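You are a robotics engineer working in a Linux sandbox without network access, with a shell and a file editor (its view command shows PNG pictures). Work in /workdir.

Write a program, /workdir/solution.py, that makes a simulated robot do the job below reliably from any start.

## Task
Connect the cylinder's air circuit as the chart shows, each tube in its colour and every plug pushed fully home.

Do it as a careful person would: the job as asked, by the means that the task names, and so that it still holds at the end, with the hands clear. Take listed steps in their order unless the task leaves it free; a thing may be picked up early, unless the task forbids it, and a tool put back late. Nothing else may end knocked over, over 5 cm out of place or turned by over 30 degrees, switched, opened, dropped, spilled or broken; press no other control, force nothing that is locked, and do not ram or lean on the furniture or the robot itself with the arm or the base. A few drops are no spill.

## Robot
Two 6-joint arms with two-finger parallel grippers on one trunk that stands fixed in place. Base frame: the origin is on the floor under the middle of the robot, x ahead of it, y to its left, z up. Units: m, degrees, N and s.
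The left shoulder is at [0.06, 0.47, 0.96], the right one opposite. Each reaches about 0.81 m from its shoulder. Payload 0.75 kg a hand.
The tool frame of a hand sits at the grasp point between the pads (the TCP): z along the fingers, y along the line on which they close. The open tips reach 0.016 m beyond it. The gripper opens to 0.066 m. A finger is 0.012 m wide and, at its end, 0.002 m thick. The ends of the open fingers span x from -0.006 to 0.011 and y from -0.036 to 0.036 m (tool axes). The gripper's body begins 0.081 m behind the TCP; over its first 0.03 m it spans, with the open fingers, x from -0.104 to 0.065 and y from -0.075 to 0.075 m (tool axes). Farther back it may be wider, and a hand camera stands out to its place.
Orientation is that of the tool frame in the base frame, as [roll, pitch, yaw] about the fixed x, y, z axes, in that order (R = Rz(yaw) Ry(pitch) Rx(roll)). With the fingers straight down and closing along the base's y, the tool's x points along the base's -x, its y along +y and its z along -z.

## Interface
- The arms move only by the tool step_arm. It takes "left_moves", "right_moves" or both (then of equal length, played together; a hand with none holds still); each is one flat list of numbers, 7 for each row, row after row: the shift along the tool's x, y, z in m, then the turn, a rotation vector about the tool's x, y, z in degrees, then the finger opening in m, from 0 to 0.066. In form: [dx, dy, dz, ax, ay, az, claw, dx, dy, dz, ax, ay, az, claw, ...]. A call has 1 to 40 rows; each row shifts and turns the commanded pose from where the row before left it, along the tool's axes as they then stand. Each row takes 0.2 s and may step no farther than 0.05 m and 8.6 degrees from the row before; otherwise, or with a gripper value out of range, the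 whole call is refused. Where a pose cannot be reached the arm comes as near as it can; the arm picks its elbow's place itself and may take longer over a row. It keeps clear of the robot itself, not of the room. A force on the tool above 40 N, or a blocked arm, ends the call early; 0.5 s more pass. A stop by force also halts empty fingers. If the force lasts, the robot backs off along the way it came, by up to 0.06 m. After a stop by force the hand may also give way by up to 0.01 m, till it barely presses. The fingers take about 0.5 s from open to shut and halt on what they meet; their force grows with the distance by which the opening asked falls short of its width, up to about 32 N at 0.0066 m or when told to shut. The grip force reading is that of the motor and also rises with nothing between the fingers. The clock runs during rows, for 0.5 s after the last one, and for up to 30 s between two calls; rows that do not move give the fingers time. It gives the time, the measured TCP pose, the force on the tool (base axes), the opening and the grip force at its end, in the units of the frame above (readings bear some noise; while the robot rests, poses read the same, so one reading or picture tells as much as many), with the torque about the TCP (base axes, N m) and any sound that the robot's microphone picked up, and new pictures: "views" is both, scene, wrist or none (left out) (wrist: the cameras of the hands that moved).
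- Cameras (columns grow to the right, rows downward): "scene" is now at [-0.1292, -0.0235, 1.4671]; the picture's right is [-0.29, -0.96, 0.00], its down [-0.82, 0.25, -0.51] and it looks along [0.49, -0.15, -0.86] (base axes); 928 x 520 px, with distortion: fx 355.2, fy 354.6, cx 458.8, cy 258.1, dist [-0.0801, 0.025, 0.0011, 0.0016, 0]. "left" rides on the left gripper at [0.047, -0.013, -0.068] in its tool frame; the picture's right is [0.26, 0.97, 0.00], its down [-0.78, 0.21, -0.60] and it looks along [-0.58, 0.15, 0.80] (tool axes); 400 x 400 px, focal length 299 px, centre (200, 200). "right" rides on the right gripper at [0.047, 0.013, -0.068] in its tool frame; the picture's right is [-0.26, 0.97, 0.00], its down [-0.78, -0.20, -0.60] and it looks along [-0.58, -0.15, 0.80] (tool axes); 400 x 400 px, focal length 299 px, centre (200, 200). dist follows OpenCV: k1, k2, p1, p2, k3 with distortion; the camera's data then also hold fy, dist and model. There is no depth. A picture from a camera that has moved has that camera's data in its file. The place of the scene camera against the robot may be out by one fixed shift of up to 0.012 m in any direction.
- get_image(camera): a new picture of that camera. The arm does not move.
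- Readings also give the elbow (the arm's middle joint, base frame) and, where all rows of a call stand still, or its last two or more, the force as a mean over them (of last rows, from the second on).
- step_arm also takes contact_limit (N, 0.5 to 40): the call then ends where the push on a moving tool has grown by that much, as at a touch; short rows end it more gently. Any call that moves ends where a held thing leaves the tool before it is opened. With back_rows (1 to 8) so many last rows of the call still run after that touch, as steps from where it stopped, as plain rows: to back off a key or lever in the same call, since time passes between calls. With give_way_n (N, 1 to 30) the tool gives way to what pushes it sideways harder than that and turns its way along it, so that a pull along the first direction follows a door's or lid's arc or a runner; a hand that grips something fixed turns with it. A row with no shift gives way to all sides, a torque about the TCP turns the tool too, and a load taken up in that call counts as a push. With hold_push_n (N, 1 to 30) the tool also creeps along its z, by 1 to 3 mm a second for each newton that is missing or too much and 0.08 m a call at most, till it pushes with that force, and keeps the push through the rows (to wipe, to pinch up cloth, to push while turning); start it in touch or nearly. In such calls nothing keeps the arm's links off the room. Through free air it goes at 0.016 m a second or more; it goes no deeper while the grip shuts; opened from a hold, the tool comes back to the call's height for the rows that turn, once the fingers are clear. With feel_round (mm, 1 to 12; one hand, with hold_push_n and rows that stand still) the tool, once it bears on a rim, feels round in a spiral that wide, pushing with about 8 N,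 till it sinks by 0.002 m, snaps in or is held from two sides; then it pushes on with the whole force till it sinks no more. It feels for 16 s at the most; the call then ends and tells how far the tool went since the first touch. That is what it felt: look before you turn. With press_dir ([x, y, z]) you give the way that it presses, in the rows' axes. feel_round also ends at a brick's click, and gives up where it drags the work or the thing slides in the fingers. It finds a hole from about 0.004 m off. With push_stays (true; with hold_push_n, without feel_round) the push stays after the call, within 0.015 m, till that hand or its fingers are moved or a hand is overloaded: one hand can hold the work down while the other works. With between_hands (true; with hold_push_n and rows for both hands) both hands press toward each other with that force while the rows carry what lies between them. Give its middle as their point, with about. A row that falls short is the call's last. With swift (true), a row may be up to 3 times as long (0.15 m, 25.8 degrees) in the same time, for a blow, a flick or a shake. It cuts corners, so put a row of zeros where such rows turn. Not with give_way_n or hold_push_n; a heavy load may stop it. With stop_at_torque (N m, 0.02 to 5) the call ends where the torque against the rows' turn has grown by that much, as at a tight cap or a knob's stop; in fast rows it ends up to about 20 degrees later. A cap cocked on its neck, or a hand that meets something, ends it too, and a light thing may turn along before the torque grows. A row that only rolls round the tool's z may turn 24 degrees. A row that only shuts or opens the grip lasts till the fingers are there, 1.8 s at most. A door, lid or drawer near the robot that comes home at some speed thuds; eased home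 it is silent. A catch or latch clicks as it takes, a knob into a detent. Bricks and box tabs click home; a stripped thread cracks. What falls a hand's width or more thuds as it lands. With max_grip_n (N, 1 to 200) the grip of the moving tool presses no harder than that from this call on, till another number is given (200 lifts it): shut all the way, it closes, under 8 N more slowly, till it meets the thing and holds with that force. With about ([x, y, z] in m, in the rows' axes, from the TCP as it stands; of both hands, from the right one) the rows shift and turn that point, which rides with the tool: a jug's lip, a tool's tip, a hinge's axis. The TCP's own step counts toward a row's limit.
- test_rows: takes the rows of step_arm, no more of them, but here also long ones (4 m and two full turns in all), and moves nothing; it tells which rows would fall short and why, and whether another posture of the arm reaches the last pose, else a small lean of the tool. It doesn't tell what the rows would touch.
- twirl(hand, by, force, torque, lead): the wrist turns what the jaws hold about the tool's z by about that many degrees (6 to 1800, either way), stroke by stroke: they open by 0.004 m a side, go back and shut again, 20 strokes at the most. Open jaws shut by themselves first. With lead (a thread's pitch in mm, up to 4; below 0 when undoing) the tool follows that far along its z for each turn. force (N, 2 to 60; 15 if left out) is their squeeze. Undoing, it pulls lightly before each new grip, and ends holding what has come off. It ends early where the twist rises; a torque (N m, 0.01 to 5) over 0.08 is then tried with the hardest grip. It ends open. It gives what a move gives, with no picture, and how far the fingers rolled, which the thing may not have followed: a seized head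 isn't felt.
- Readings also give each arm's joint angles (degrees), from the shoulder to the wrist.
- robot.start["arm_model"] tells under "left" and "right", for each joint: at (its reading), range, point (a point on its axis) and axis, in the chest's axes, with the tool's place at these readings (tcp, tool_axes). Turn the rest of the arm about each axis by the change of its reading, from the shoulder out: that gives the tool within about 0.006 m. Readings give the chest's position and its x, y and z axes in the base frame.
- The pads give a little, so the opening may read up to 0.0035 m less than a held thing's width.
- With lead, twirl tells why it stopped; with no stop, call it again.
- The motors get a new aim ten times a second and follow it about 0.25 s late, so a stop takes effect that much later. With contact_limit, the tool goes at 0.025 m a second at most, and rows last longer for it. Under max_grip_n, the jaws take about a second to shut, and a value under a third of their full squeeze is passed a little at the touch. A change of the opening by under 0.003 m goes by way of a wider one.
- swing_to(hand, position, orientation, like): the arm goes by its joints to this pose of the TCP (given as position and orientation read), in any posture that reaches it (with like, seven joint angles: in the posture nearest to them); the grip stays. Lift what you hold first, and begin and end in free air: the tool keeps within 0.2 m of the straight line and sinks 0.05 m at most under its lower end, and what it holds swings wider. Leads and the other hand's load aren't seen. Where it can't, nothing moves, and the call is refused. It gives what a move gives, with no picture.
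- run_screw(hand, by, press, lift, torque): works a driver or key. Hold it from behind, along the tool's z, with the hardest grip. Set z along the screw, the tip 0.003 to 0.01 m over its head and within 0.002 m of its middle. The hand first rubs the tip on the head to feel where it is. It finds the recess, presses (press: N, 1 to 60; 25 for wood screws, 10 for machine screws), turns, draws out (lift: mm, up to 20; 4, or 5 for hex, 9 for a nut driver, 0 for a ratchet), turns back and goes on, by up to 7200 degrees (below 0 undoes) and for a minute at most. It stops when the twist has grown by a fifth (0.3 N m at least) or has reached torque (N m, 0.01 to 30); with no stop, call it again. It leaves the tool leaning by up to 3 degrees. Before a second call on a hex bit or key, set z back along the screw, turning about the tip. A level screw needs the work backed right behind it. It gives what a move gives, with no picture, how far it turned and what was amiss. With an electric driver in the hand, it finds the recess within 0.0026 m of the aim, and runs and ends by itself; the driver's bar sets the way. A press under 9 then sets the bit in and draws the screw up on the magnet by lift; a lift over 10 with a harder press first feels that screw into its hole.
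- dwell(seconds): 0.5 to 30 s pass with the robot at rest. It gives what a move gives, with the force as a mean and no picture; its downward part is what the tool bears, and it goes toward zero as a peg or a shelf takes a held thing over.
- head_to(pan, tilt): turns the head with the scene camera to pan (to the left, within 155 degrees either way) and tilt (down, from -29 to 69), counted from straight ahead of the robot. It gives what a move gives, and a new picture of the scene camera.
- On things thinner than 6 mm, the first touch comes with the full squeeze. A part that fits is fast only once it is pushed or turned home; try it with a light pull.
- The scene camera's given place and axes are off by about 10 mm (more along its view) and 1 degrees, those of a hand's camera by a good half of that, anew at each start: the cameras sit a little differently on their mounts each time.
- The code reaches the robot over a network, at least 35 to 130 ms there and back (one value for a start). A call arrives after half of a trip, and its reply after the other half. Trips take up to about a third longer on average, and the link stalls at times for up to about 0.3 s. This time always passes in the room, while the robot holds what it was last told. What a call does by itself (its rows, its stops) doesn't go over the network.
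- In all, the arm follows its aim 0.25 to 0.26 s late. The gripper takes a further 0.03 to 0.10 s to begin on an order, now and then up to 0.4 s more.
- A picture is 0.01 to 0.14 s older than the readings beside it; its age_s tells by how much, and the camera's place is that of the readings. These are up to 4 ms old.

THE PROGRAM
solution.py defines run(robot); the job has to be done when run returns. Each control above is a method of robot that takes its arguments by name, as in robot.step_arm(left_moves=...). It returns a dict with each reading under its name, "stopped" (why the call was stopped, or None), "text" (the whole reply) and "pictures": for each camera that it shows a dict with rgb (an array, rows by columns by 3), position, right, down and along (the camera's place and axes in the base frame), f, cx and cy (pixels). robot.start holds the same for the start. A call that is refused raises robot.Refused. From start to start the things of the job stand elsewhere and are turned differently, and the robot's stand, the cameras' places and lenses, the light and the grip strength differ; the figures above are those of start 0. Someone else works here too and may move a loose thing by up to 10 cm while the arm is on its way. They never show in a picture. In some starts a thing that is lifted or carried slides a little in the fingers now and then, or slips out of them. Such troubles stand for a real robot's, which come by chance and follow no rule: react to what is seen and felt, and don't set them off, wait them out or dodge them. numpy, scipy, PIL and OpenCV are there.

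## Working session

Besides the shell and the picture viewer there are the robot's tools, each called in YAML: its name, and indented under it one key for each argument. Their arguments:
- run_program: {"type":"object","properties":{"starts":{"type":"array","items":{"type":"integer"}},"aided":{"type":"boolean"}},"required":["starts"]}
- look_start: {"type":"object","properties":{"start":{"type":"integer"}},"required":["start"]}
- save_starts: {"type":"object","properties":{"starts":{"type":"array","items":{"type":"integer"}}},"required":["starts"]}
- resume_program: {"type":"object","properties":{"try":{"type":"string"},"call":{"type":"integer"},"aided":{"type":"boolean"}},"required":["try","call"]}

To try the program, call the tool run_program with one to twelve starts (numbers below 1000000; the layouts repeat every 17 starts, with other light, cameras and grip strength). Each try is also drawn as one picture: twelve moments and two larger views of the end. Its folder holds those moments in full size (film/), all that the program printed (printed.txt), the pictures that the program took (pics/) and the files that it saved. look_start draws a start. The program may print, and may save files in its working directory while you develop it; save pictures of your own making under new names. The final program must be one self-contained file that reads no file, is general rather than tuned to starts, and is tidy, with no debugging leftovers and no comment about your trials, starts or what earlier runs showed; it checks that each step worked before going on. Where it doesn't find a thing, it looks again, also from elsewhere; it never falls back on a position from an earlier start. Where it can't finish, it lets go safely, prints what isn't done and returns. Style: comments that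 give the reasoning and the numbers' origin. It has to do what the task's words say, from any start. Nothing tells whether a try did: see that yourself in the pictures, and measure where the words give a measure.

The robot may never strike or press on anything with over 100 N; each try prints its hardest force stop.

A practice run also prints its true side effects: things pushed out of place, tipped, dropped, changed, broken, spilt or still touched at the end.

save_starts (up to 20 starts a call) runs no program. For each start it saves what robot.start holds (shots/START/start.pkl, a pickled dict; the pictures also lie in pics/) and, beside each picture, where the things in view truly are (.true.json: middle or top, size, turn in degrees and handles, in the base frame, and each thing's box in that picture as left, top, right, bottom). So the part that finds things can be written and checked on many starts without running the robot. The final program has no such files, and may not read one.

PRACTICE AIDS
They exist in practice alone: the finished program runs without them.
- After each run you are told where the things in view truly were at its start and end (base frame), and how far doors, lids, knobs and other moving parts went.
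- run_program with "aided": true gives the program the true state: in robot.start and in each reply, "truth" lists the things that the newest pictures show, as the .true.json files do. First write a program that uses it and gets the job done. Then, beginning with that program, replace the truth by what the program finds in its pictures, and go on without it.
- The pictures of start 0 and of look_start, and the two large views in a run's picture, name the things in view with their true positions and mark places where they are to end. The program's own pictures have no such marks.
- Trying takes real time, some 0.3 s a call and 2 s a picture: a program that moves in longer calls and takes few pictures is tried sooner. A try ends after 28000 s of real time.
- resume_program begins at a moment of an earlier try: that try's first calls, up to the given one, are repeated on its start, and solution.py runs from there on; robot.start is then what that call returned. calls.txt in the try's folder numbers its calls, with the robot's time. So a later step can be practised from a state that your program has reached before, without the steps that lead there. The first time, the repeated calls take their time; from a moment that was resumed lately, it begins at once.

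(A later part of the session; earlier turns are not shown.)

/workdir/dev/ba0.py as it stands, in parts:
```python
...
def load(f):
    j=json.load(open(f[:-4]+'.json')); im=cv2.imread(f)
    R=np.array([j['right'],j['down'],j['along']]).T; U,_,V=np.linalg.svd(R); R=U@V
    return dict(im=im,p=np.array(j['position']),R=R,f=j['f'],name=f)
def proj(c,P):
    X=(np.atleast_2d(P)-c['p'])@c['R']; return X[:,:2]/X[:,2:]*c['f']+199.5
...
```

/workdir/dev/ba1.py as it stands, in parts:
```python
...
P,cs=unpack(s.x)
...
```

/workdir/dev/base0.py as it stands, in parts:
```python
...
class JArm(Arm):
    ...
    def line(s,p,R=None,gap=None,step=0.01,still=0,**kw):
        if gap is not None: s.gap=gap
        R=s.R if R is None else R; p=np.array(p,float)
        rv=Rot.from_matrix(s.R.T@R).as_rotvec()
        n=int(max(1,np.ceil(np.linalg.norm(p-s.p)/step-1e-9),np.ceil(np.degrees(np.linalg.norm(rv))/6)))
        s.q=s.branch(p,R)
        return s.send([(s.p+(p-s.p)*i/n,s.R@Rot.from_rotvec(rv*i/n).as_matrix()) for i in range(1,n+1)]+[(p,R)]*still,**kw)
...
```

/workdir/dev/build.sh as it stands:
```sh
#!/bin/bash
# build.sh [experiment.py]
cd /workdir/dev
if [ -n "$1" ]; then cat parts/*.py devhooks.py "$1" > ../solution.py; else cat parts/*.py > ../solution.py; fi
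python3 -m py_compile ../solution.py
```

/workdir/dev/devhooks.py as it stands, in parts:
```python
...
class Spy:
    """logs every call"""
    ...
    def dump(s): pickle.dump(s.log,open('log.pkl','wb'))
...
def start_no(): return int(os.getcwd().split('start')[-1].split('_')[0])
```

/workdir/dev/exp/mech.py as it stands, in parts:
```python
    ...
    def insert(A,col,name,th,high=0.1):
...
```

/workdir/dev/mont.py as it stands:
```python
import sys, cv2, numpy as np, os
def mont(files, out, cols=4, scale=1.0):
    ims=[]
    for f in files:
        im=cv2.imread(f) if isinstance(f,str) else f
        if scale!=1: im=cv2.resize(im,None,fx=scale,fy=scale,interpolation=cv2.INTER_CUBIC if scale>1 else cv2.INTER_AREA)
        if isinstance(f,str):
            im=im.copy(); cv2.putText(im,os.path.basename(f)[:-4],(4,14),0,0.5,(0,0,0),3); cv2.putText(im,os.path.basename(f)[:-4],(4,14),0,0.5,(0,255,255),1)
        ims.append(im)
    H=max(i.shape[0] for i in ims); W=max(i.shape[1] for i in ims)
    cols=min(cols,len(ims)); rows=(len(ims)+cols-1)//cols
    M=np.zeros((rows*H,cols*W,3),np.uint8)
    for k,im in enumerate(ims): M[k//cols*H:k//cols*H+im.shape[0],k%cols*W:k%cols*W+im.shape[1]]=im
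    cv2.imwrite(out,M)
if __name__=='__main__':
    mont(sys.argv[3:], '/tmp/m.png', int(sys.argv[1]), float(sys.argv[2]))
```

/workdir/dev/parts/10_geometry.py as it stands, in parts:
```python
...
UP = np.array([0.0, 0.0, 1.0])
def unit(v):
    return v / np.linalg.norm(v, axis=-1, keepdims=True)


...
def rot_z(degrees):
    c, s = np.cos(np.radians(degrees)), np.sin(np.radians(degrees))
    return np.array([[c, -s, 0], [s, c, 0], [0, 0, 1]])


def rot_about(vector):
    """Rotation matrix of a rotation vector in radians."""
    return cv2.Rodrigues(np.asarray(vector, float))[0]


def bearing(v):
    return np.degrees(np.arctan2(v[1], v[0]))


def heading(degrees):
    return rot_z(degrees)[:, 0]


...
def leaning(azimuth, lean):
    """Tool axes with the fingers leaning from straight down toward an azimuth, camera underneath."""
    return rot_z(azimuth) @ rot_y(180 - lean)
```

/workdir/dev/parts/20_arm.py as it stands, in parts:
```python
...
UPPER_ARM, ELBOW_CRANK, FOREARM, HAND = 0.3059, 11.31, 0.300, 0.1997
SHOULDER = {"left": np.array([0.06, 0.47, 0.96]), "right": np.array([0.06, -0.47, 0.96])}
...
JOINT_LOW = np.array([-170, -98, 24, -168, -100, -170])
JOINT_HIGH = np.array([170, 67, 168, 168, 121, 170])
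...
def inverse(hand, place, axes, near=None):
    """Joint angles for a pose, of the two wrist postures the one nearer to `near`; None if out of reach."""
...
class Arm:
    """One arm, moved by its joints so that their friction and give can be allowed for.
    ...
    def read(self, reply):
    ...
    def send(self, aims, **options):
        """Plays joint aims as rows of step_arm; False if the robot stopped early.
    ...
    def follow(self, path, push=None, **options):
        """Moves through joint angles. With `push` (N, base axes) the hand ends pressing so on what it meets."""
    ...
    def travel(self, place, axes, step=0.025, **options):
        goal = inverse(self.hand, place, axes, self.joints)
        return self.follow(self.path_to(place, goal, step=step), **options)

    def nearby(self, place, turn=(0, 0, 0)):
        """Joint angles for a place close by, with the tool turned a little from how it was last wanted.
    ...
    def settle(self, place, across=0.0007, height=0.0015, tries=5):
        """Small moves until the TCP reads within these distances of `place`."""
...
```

View /workdir/runs/014_start2/film.png

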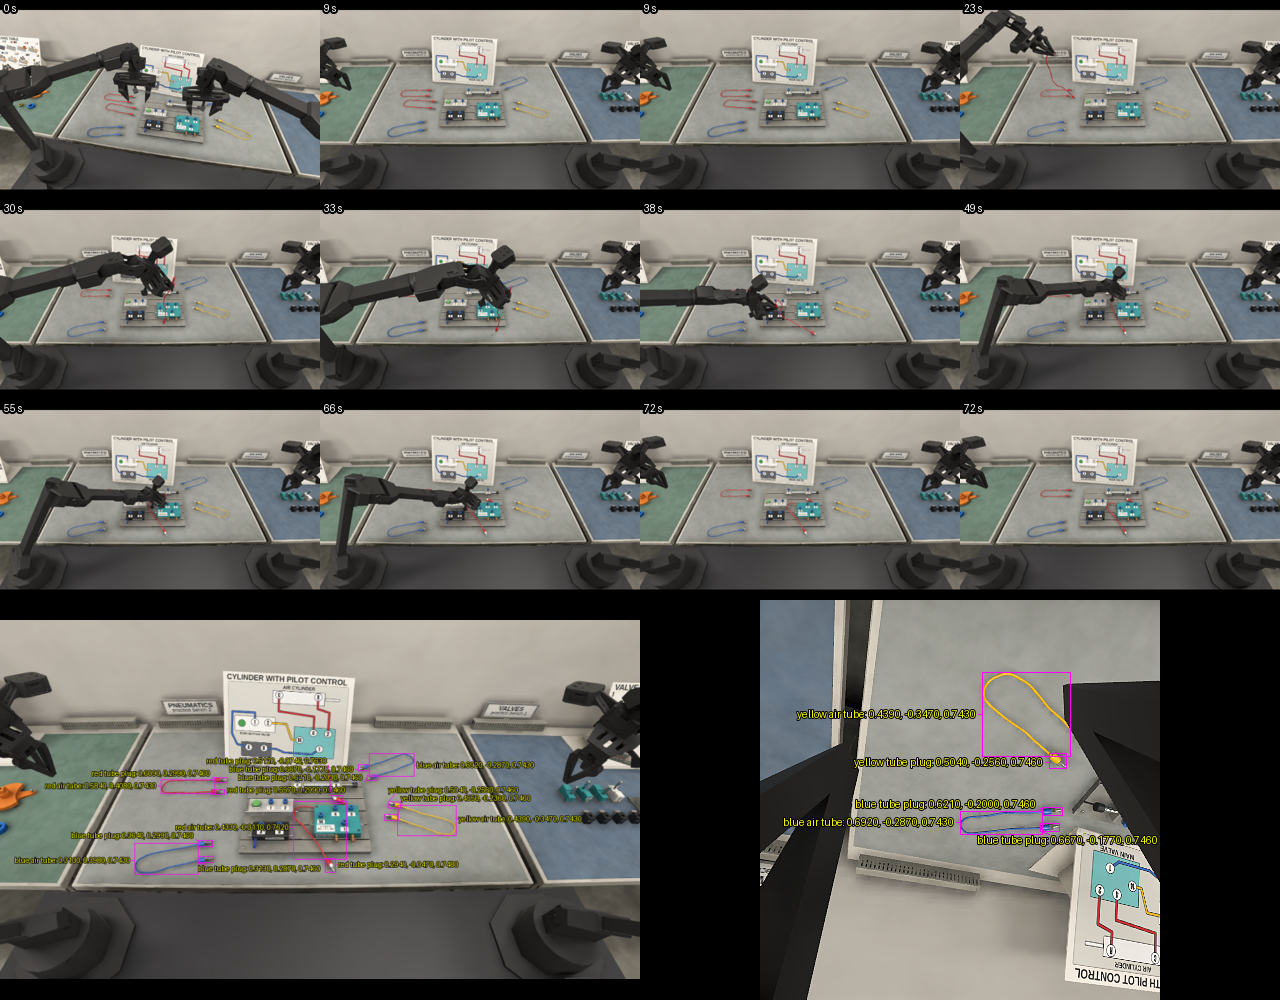

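```bash
cd /workdir; ls runs/014_start2/pics/*.png; python3 dev/mont.py 4 1 runs/014_start2/pics/0[0-9][1-9]_left.png runs/014_start2/pics/0[1-9]0_left.png
```

```text
runs/014_start2/pics/000_left.png
runs/014_start2/pics/000_right.png
runs/014_start2/pics/000_scene.png
runs/014_start2/pics/004_scene.png
runs/014_start2/pics/005_scene.png
runs/014_start2/pics/011_left.png
runs/014_start2/pics/015_left.png
runs/014_start2/pics/021_scene.png
runs/014_start2/pics/024_scene.png
runs/014_start2/pics/029_scene.png
runs/014_start2/pics/033_left.png
runs/014_start2/pics/036_left.png
runs/014_start2/pics/042_left.png
runs/014_start2/pics/048_left.png
runs/014_start2/pics/050_left.png
runs/014_start2/pics/056_left.png
runs/014_start2/pics/064_scene.png
```

View /tmp/m.png

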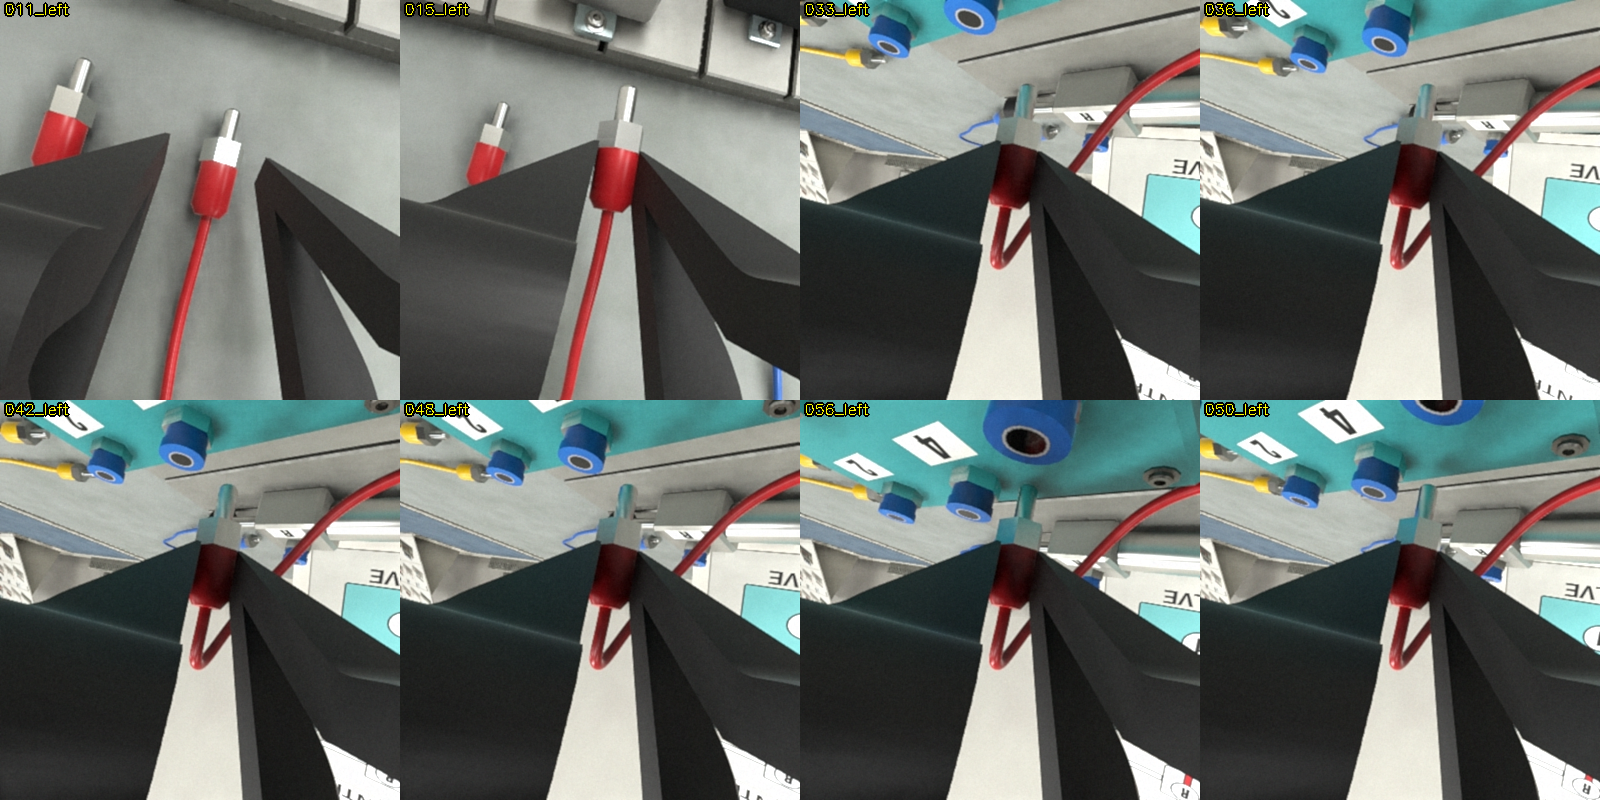

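```bash
cd /workdir/dev; cat > lib.py <<'EOF'
import glob,os,json,pickle,sys
import numpy as np, cv2
def load_parts(ns):
    for f in sorted(glob.glob('/workdir/dev/parts/*.py')): exec(compile(open(f).read(),f,'exec'),ns)
def pic(f):
    d=json.load(open(f[:-4]+'.json')); d['rgb']=cv2.imread(f)[...,::-1].copy()
    for k in ('position','right','down','along','dist'):
        if k in d: d[k]=np.array(d[k])
    return d
M14S=[(.481,-.074),(.478,-.057),(.442,-.009),(.425,.069),(.469,.039),(.39,-.018),(.388,-.09),(.378,-.085),(.37,-.005),(.37,-.084),(.46,-.005),(.424,.052),(.378,-.067),(.487,-.106),(.436,-.082),(.363,-.129),(.382,.077)]
EOF
cat > /tmp/feas.py <<'EOF'
import sys; sys.path.insert(0,'/workdir/dev')
from lib import *; load_parts(globals())
def gax(a,th,roll,flip):
    side=unit(np.cross(UP,a)); n=np.cross(a,side); n=rot_about(a*np.radians(roll))@n
    s,c=np.sin(np.radians(th)),np.cos(np.radians(th)); z=c*a-s*n; x=(s*a+c*n)*(-1 if flip else 1)
    return np.c_[x,np.cross(z,x),z]
for s in range(17):
    T={}
    for cam in ('scene','left','right'):
        d=json.load(open(f'/workdir/shots/{s}/pics/000_{cam}.true.json'))
        for t in (d if isinstance(d,list) else d['things']):
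            if t['name'].endswith('tube plug'): T[tuple(t['centre'])]=t
    out=[]
    for c,t in T.items():
        c=np.array(c); h='left' if c[1]>M14S[s][1] else 'right'
        a=t['yaw']+90
        if np.sin(np.radians(a))*(1 if h=='left' else -1)>0: a+=180
        res=[]
        for yo in (0,20):
          best=None
          for roll in (0,5,10,15,20,25,30,35,40):
            for sg in (1,-1):
              for so in (1,-1):
                A=heading(a+yo*so); R=gax(A,52,roll*sg,0); g=c-0.008*A-0.009*R[:,2]
                if best is None and all(inverse(h,g+[0,0,z],R) is not None and np.linalg.norm(g-R[:,2]*HAND-SHOULDER[h])<0.598 for z in (0,0.05)): best=roll
          res.append(best)
        if res[0]!=0: out.append('%s%s d%.2f %s'%(h[0],t['name'][:3],np.linalg.norm((c-SHOULDER[h])[:2]),res))
    print(s,len(T),out)
EOF
python3 /tmp/feas.py
```

```text
0 10 ['rblu d0.58 [10, 0]', 'rblu d0.63 [30, 10]', 'lred d0.63 [15, 0]', 'lred d0.68 [40, 20]']
1 10 ['rblu d0.67 [20, 5]', 'lred d0.60 [10, 0]', 'lred d0.65 [30, 10]']
2 10 ['rblu d0.62 [25, 5]', 'rblu d0.67 [None, 30]']
3 10 ['rblu d0.65 [20, 5]']
4 10 ['rblu d0.67 [20, 5]']
5 10 ['lred d0.61 [10, 0]']
6 10 []
7 10 []
8 10 ['lred d0.60 [15, 0]']
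9 10 ['lred d0.59 [5, 0]']
10 10 ['rblu d0.63 [5, 0]', 'lred d0.58 [25, 5]', 'lred d0.63 [None, 25]']
11 10 ['rblu d0.62 [15, 0]', 'rblu d0.67 [35, 15]', 'lred d0.58 [5, 0]']
12 10 []
13 10 []
14 10 []
15 10 []
16 10 []
```

```bash
cd /workdir/dev; cat ba0.py | head -30; cat > /tmp/rect.py <<'EOF'
import sys; sys.path.insert(0,'/workdir/dev')
import io,contextlib
with contextlib.redirect_stdout(io.StringIO()):
    exec(open('/workdir/dev/ba1.py').read())
m=P['M14']; print(m)
def top(c,z,name):
    xs=np.arange(200,-110,-0.5); ys=np.arange(235,-150,-0.5)
    X,Y=np.meshgrid(xs,ys,indexing='ij'); pts=np.stack([m[0]+X/1000,m[1]+Y/1000,np.full(X.shape,z)],-1).reshape(-1,3)
    uv=proj(c,pts).reshape(*X.shape,2).astype(np.float32)
    im=cv2.remap(c['im'],uv[...,0],uv[...,1],cv2.INTER_CUBIC)
    for x in range(-100,201,20):
        r=int((200-x)*2); im[r,::4]=(0,255,255); cv2.putText(im,str(x),(0,r),0,0.4,(0,0,255),1)
    for y in range(-140,231,20):
        r=int((235-y)*2); im[::4,r]=(0,255,255); cv2.putText(im,str(y),(r-10,10),0,0.35,(0,0,255),1)
    return im
ims=[top(cs[4],m[2]-0.013,''),top(cs[7],m[2]-0.013,''),top(cs[4],m[2]-0.034,''),top(cs[7],m[2]-0.034,'')]
mont(ims,'/tmp/m.png',2,1)
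EOF
python3 /tmp/rect.py
```

```text
import sys; sys.path.insert(0,'/workdir/dev')
from base0 import *
import json,glob
from scipy.optimize import least_squares
def load(f):
    j=json.load(open(f[:-4]+'.json')); im=cv2.imread(f)
    R=np.array([j['right'],j['down'],j['along']]).T; U,_,V=np.linalg.svd(R); R=U@V
    return dict(im=im,p=np.array(j['position']),R=R,f=j['f'],name=f)
def proj(c,P):
    X=(np.atleast_2d(P)-c['p'])@c['R']; return X[:,:2]/X[:,2:]*c['f']+199.5
def holes(im):
    """dark discs inside blue"""
    f=im.astype(np.float32); b,g,r=f[...,0],f[...,1],f[...,2]
    blue=((b-r)>0.38*b)&((b-g)>0.2*b)&(b>60)
    n,lab,st,ce=cv2.connectedComponentsWithStats((~blue).astype(np.uint8),connectivity=4)
    out=[]
    for k in range(1,n):
        if 6<st[k,4]<3000 and st[k,0]>0 and st[k,1]>0 and st[k,0]+st[k,2]<400 and st[k,1]+st[k,3]<400:
            m=lab==k
            if f[m].max(1).min()<110: out.append((ce[k],st[k,4]))
    return out
if __name__=='__main__':
    fs=[f for f in sorted(glob.glob('/workdir/runs/00[23]_start0/pics/*png')) if 'scene' not in f]
    cams=[load(f) for f in fs]
    g=lambda s:[c for c in cams if s in c['name']][0]
    def hit(c,uv,z):
        d=c['R']@np.array([(uv[0]-199.5)/299,(uv[1]-199.5)/299,1]); return c['p']+d*(z-c['p'][2])/d[2]
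    a=g('003_start0/pics/004_right'); b=g('003_start0/pics/018_left')
    for k,uv in dict(M1=(146,85),M2=(92,130),M4=(147,152),M14=(206,149),R=(96,237),C=(199,269),P2=(267,227),P1=(299,240),B=(338,171)).items(): print(k,hit(a,uv,0.795).round(3))
    for k,uv in dict(A=(156,160),B=(105,185),P1=(186,241),P2=(148,255),C=(165,312),R=(84,337),M14=(33,252),M4=(12,275)).items(): print(k,hit(b,uv,0.795).round(3))
[ 0.47969965 -0.07373414  0.79648579]
```

View /tmp/m.png

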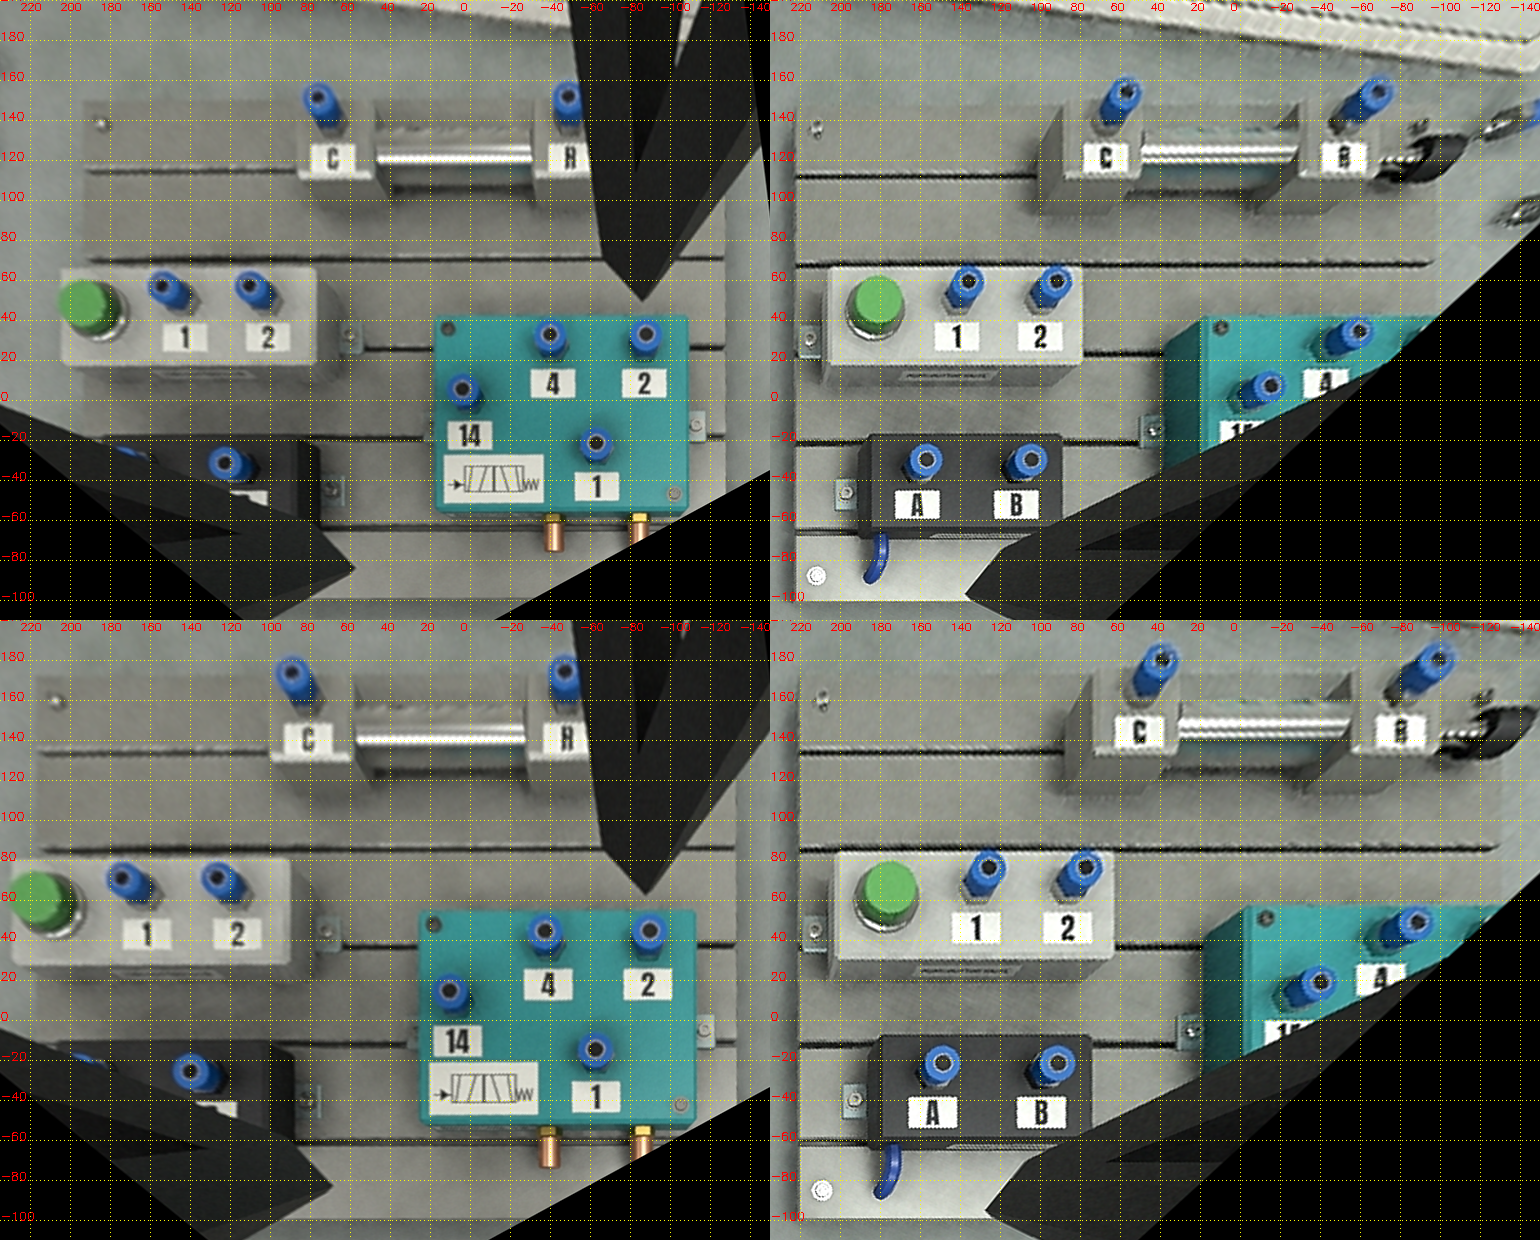

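```bash
cd /workdir/dev; cat > parts/30_bench.py <<'EOF'
# The circuit on the chart: tube colour and its two ports. M is the main valve, P the push-button
# valve, A and B the distributor, C and R the cylinder's ends.
CIRCUIT = [("red", "C", "M4"), ("yellow", "M14", "P2"), ("blue", "M1", "B"), ("blue", "P1", "A"), ("red", "R", "M2")]

# The board is one fixed assembly, square to the bench. Its measures are in mm from the top of port
# M14, taken from the hand cameras' pictures: ports as (x, y), parts as (x0, x1, y0, y1, top).
TABLE, PORT_TOP = 0.740, 0.791
PORTS = {name: np.array([x, y, 0]) / 1000 for name, (x, y) in {
    "M14": (0, 0), "M1": (-26, -64), "M4": (26, -42), "M2": (26, -88), "C": (140, 69), "R": (140, -51),
    "P2": (50, 102), "P1": (50, 144), "B": (-35, 114), "A": (-35, 164)}.items()}
PARTS = {name: np.array(box) / 1000 for name, box in {
    "plate": (-100, 173, -135, 220, -35), "valve": (-56, 42, -109, 17, -13), "silencers": (-78, -56, -92, -35, -18),
    "button valve": (17, 66, 77, 205, -13), "button": (34, 66, 170, 202, 2), "distributor": (-63, -17, 88, 185, -13),
    "hose": (-92, -63, 170, 186, -15), "cylinder": (112, 150, -110, 88, -13)}.items()}

# A plug is a coloured sleeve, a hex nut and a stem. Its middle is where sleeve and nut meet.
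PLUG_HALF, PLUG_RADIUS, STEM = 0.0195, 0.0065, 0.012
# The pads take the sleeve this far behind the middle, with its axis this far beyond the TCP.
GRIP_BACK, GRIP_OUT = 0.008, 0.009


def hand_points(hand, opening):
    """Points on the outside of a hand, in its tool frame; the first eight are the fingertips' corners."""
    def box(xs, ys, zs):
        return [(x, y, z) for x in xs for y in ys for z in zs]

    points = []
    for share in (0, 0.15, 0.3, 0.5, 0.75, 1):
        x, y = 0.005 + 0.025 * share, opening / 2 + 0.002 + 0.028 * share
        points += box((-x, x), (-y, -opening / 2, opening / 2, y), [0.014 - 0.072 * share])
    camera = -0.013 if hand == "left" else 0.013
    points += box((0.04, 0.065), camera + np.array([-0.012, 0, 0.012]), (-0.068, -0.09))
    points += box((-0.02, 0.02), np.linspace(-0.075, 0.075, 11), (-0.081, -0.108))
    points += box((-0.12, -0.1, -0.08, -0.05), (-0.02, -0.007, 0.007, 0.02), (-0.107, -0.13, -0.15))
    points += box((-0.035, 0.035), (-0.035, 0, 0.035), (-0.13, -0.16, -0.19, -0.22))
    return np.array(points)


class Bench:
    """Where the board is, which ports are plugged, and how high things stand on the bench."""

    def __init__(self, origin):
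        self.origin, self.plugged = origin, set()

    def port(self, name):
        return self.origin + PORTS[name]

    def height(self, points, margin=0.0):
        """Top of what stands under each point or within `margin` of it."""
        ports = [(x - 0.008, x + 0.008, y - 0.008, y + 0.008, 0.035 * (name in self.plugged)) for name, (x, y, _) in PORTS.items()]
        x0, x1, y0, y1, top = np.array([*PARTS.values(), *ports]).T
        x, y = np.moveaxis(points[..., None, :2] - self.origin[:2], -1, 0)
        margin = np.asarray(margin)[..., None]
        over = (x0 - margin < x) & (x < x1 + margin) & (y0 - margin < y) & (y < y1 + margin)
        return np.where(over, PORT_TOP + top, TABLE).max(-1)

    def clearance(self, hand, place, axes, opening):
        """Least height of the hand over the bench, the fingertips apart. Far from them its place is less sure."""
        local = hand_points(hand, opening)[8:]
        points = place + local @ axes.T
        return (points[:, 2] - self.height(points, 0.003 + 0.08 * np.linalg.norm(local, axis=1))).min()


def within_reach(hand, place, axes, near=None):
    """Joint angles for a pose if the arm has room there for the small moves that follow, else None."""
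    q = inverse(hand, place, axes, near)
    margin = np.array([5, 3, 6, 8, 5, 8])
    return q if q is not None and np.all((JOINT_LOW + margin <= q) & (q <= JOINT_HIGH - margin)) else None


def grasp_pose(middle, tip, slant, roll=0, flipped=False):
    """TCP and tool axes to grip a plug with the fingers at `slant` to its direction, rolled about it."""
    above = rot_about(tip * np.radians(roll)) @ unit(UP - tip * tip[2])
    s, c = np.sin(np.radians(slant)), np.cos(np.radians(slant))
    z, x = c * tip - s * above, (s * tip + c * above) * (-1 if flipped else 1)
    return middle - GRIP_BACK * tip - GRIP_OUT * z, np.c_[x, np.cross(z, x), z]


def plugging_pose(port, azimuth, slant):
    """TCP and tool axes with a plug home in a port."""
    axes = leaning(azimuth, slant)
    return port + UP * (PLUG_HALF - STEM + GRIP_BACK) - GRIP_OUT * axes[:, 2], axes


EOF
cat > /tmp/lanes.py <<'EOF'
import sys; sys.path.insert(0,'/workdir/dev')
from lib import *; load_parts(globals())
print(JOINT_LOW,JOINT_HIGH)
order=[p for _,a,b in CIRCUIT for p in (a,b)]
for s in range(17):
    B=Bench(np.array([*M14S[s],PORT_TOP])); line=''
    for n in order:
        for h in ('left','right'):
            ok=[]
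            for sl in range(45,80,5):
                for da in (0,-10,10,-20,20,-30,30):
                    p,R=plugging_pose(B.port(n),bearing(B.port(n)-SHOULDER[h])+da,sl)
                    if within_reach(h,p,R) is not None and B.clearance(h,p,R,0.026)>0.005: ok.append(sl); break
            line+=(n if h=='left' else '')+' %s%-6s'%(h[0],'%d-%d'%(min(ok),max(ok)) if ok else '')
        line+='|'
        B.plugged.add(n)
    print('%2d'%s,line)
EOF
python3 /tmp/lanes.py
```

```text
[-170  -98   24 -168 -100 -170] [170  67 168 168 121 170]
 0 C l50-55  r45-70 |M4 l50-70  r45-70 |M14 l45-75  r45-75 |P2 l45-60  r45-60 |M1 l45-75  r45-75 |B l45-75  r45-75 |P1 l45-70  r      |A l45-75  r45-75 |R l       r45-75 |M2 l       r45-75 |
 1 C l45-55  r50-65 |M4 l45-75  r45-70 |M14 l45-75  r45-75 |P2 l45-60  r45-60 |M1 l45-75  r45-75 |B l45-75  r45-75 |P1 l45-70  r      |A l45-75  r45-75 |R l       r45-75 |M2 l       r45-75 |
 2 C l45-60  r55-65 |M4 l45-75  r45-75 |M14 l45-75  r45-70 |P2 l45-60  r45-60 |M1 l45-75  r45-75 |B l45-75  r45-75 |P1 l45-70  r      |A l45-75  r55-65 |R l55-60  r45-75 |M2 l       r45-75 |
 3 C l45-60  r      |M4 l45-75  r45-75 |M14 l45-75  r45-65 |P2 l45-60  r      |M1 l45-75  r45-75 |B l45-75  r50-75 |P1 l45-70  r      |A l45-75  r      |R l45-60  r45-75 |M2 l       r45-75 |
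 4 C l45-60  r      |M4 l45-75  r45-75 |M14 l45-75  r45-70 |P2 l45-60  r      |M1 l45-75  r45-75 |B l45-75  r45-75 |P1 l45-70  r      |A l45-75  r      |R l45-60  r45-75 |M2 l       r45-75 |
 5 C l45-75  r45-75 |M4 l45-75  r45-75 |M14 l45-75  r45-65 |P2 l45-60  r45-60 |M1 l45-75  r45-75 |B l45-75  r45-75 |P1 l45-70  r      |A l45-75  r      |R l45-60  r45-75 |M2 l       r45-75 |
 6 C l45-75  r45-75 |M4 l45-75  r45-75 |M14 l45-75  r45-70 |P2 l45-60  r45-60 |M1 l45-75  r45-75 |B l45-75  r45-75 |P1 l45-70  r      |A l45-75  r50-70 |R l       r45-75 |M2 l       r45-75 |
 7 C l45-75  r45-75 |M4 l45-75  r45-75 |M14 l45-75  r45-70 |P2 l45-60  r45-60 |M1 l45-75  r45-75 |B l45-75  r45-75 |P1 l45-70  r      |A l45-75  r60-60 |R l       r45-75 |M2 l       r45-75 |
 8 C l45-75  r45-75 |M4 l45-75  r45-75 |M14 l45-75  r45-65 |P2 l45-60  r45-60 |M1 l45-75  r45-75 |B l45-75  r45-75 |P1 l45-70  r      |A l45-75  r      |R l45-60  r45-75 |M2 l       r45-75 |
 9 C l45-75  r45-75 |M4 l45-75  r45-75 |M14 l45-75  r45-70 |P2 l45-60  r45-60 |M1 l45-75  r45-75 |B l45-75  r45-75 |P1 l45-70  r      |A l45-75  r      |R l       r45-75 |M2 l       r45-75 |
10 C l45-60  r      |M4 l45-75  r45-75 |M14 l45-75  r45-70 |P2 l45-60  r45-60 |M1 l45-75  r45-75 |B l45-75  r45-75 |P1 l45-70  r      |A l45-75  r      |R l       r45-75 |M2 l       r45-75 |
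11 C l45-60  r      |M4 l45-75  r45-75 |M14 l45-75  r45-65 |P2 l45-60  r      |M1 l45-75  r45-75 |B l45-75  r45-75 |P1 l45-70  r      |A l45-75  r      |R l45-60  r45-75 |M2 l       r45-75 |
12 C l45-75  r45-75 |M4 l45-75  r45-75 |M14 l45-75  r45-65 |P2 l45-60  r45-60 |M1 l45-75  r45-75 |B l45-75  r45-75 |P1 l45-70  r      |A l45-75  r      |R l55-60  r45-75 |M2 l       r45-75 |
13 C l       r45-75 |M4 l       r45-65 |M14 l45-75  r45-75 |P2 l45-60  r45-60 |M1 l       r45-75 |B l45-75  r45-75 |P1 l45-70  r      |A l45-75  r45-75 |R l       r45-75 |M2 l       r45-75 |
14 C l45-70  r45-75 |M4 l45-75  r45-75 |M14 l45-75  r45-75 |P2 l45-60  r45-60 |M1 l45-75  r45-75 |B l45-75  r45-75 |P1 l45-70  r      |A l45-75  r45-75 |R l       r45-75 |M2 l       r45-75 |
15 C l45-75  r45-75 |M4 l45-75  r45-75 |M14 l45-75  r45-70 |P2 l45-60  r45-60 |M1 l45-75  r45-75 |B l45-75  r45-75 |P1 l45-70  r      |A l45-75  r50-70 |R l       r45-75 |M2 l       r45-75 |
16 C l45-60  r      |M4 l45-75  r45-75 |M14 l45-75  r45-65 |P2 l45-60  r      |M1 l45-75  r45-75 |B l45-75  r45-75 |P1 l45-70  r      |A l45-75  r      |R l45-60  r45-75 |M2 l       r45-75 |
```

```bash
cd /workdir/dev; cat > parts/35_plan.py <<'EOF'
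def best_grasp(bench, hand, middle, tip, slants, flips=(False,), rolls=(0, -8, 8)):
    """The most forgiving of these grasps that is in reach and clear, as (cost, slant, swing, roll, flipped), or None.

    `swing` is how far the hand is turned off the plug's direction; the closing pads bring the plug into line.
    """
    choices = [(abs(slant - slants[0]) / 10 + (swing / 12) ** 2 + (roll / 6) ** 2, slant, swing, roll, flipped)
               for slant in slants for swing in (0, -10, 10, -20, 20, -28, 28) for roll in rolls for flipped in flips]
    for choice in sorted(choices):
        _, slant, swing, roll, flipped = choice
        place, axes = grasp_pose(middle, rot_z(swing) @ tip, slant, roll, flipped)
        if all(within_reach(hand, place + UP * h, axes) is not None for h in (0, 0.08)) and bench.clearance(hand, place, axes, 0.026) > 0.004:
            return choice
    return None


EOF
cat >> devhooks.py <<'EOF'
PICS=[]
def snap(robot,cam,tag,A=None):
    r=robot.get_image(camera=cam); p=r['pictures'][cam]
    PICS.append(dict(tag=tag,cam=cam,pic=p,truth=r.get('truth'),place=None if A is None else A.place,axes=None if A is None else A.axes,gap=None if A is None else A.gap)); return r
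def dump_pics():
    for p in PICS:
        if 'rgb' in p['pic']: p['pic']=dict(p['pic']); p['pic']['png']=cv2.imencode('.png',p['pic'].pop('rgb'))[1]
    pickle.dump(PICS,open('pics.pkl','wb'))
EOF
cat > exp/data.py <<'EOF'
def run(robot):
    robot=Spy(robot)
    m14=np.array([*M14S[start_no()%17],0.791]); B=Bench(m14)
    L,R=Arm(robot,'left'),Arm(robot,'right'); sg={'left':1,'right':-1}
    def park(A):
        A.opening=0.066
        A.travel(np.array([0.3,0.5*sg[A.hand],1.1]),leaning(-30*sg[A.hand],10),step=0.045)
    try:
        park(L); park(R); robot.head_to(pan=0,tilt=48); r0=snap(robot,'scene','scene')
        rng=np.random.default_rng(start_no())
        for A in (L,R):
            s=sg[A.hand]; h=A.hand
            snap(robot,h,'park',A)
            P=[t for t in r0['truth'] if t['name'].endswith('plug') and (t['centre'][1]-m14[1])*s>0]
            opts=[]
            for t in P:
                a=t['yaw']+90
                if np.sin(np.radians(a))*s>0: a+=180
                c=np.array(t['centre']); g=best_grasp(B,h,c,heading(a),(52,56))
                if g and c[0]<m14[0]+0.17: opts.append((t,c,a,g))
            opts=[opts[i] for i in rng.permutation(len(opts))[:2]]
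            for t,c,a,g in opts:
                p,T=grasp_pose(c,heading(a+g[2]),g[1],g[3])
                A.opening=0.066; A.travel(p+UP*0.14,T,step=0.04); A.travel(p+UP*0.07,T); snap(robot,h,'look',A)
                A.opening=0.028; A.travel(p+UP*0.02,T); snap(robot,h,'hover',A)
                if t is not opts[-1][0]: A.travel(p+UP*0.14,T)
            A.settle(p+UP*0.01); A.follow([A.nearby(p)],push=-1*UP); A.opening=0; A.send([A.aim]); print(h,t['name'],g,A.gap)
            A.travel(A.place+UP*0.05,T); snap(robot,h,'held '+t['name'].split()[0],A)
            up=p*[1,1,0]+UP*0.93; up[0]=min(up[0],m14[0]+0.05); A.travel(p+UP*0.12,T); A.travel(up,T)
            A.travel(up,leaning(bearing(up-SHOULDER[h]),54))
            for n in (('P1','A','M14','C') if s>0 else ('M1','M4','R','B')):
                q,TI=plugging_pose(B.port(n),bearing(B.port(n)-SHOULDER[h]),54)
                q=q-0.03*unit(TI[:,2]*[1,1,0])
                if within_reach(h,q+UP*0.03,TI) is None: continue
                A.travel(q+UP*0.06,TI); A.travel(q+UP*0.024,TI); snap(robot,h,'port %s %s'%(n,t['name'].split()[0]),A); A.travel(q+UP*0.06,TI)
            q=m14+[*rng.uniform([-0.15,-0.05],[0.05,0.05]),0.05]+np.array([0,0.06*s,0]); TI=leaning(bearing(q-SHOULDER[h]),54)
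            A.travel(q+UP*0.03,TI); A.opening=0.04; A.send([A.aim]); A.travel(q+UP*0.12,TI); park(A)
        snap(robot,'scene','scene2')
        for A in (L,R):
            q=m14+[-0.03,0.06*sg[A.hand]+0.04,0.17]; TI=leaning(bearing(q-SHOULDER[A.hand]),0)
            q-=0.12*unit((q-SHOULDER[A.hand])*[1,1,0])
            if within_reach(A.hand,q,TI) is not None: A.travel(q,TI); snap(robot,A.hand,'survey',A); park(A)
    finally:
        robot.dump(); dump_pics()
EOF
./build.sh exp/data.py
```

```text
(no output)
```

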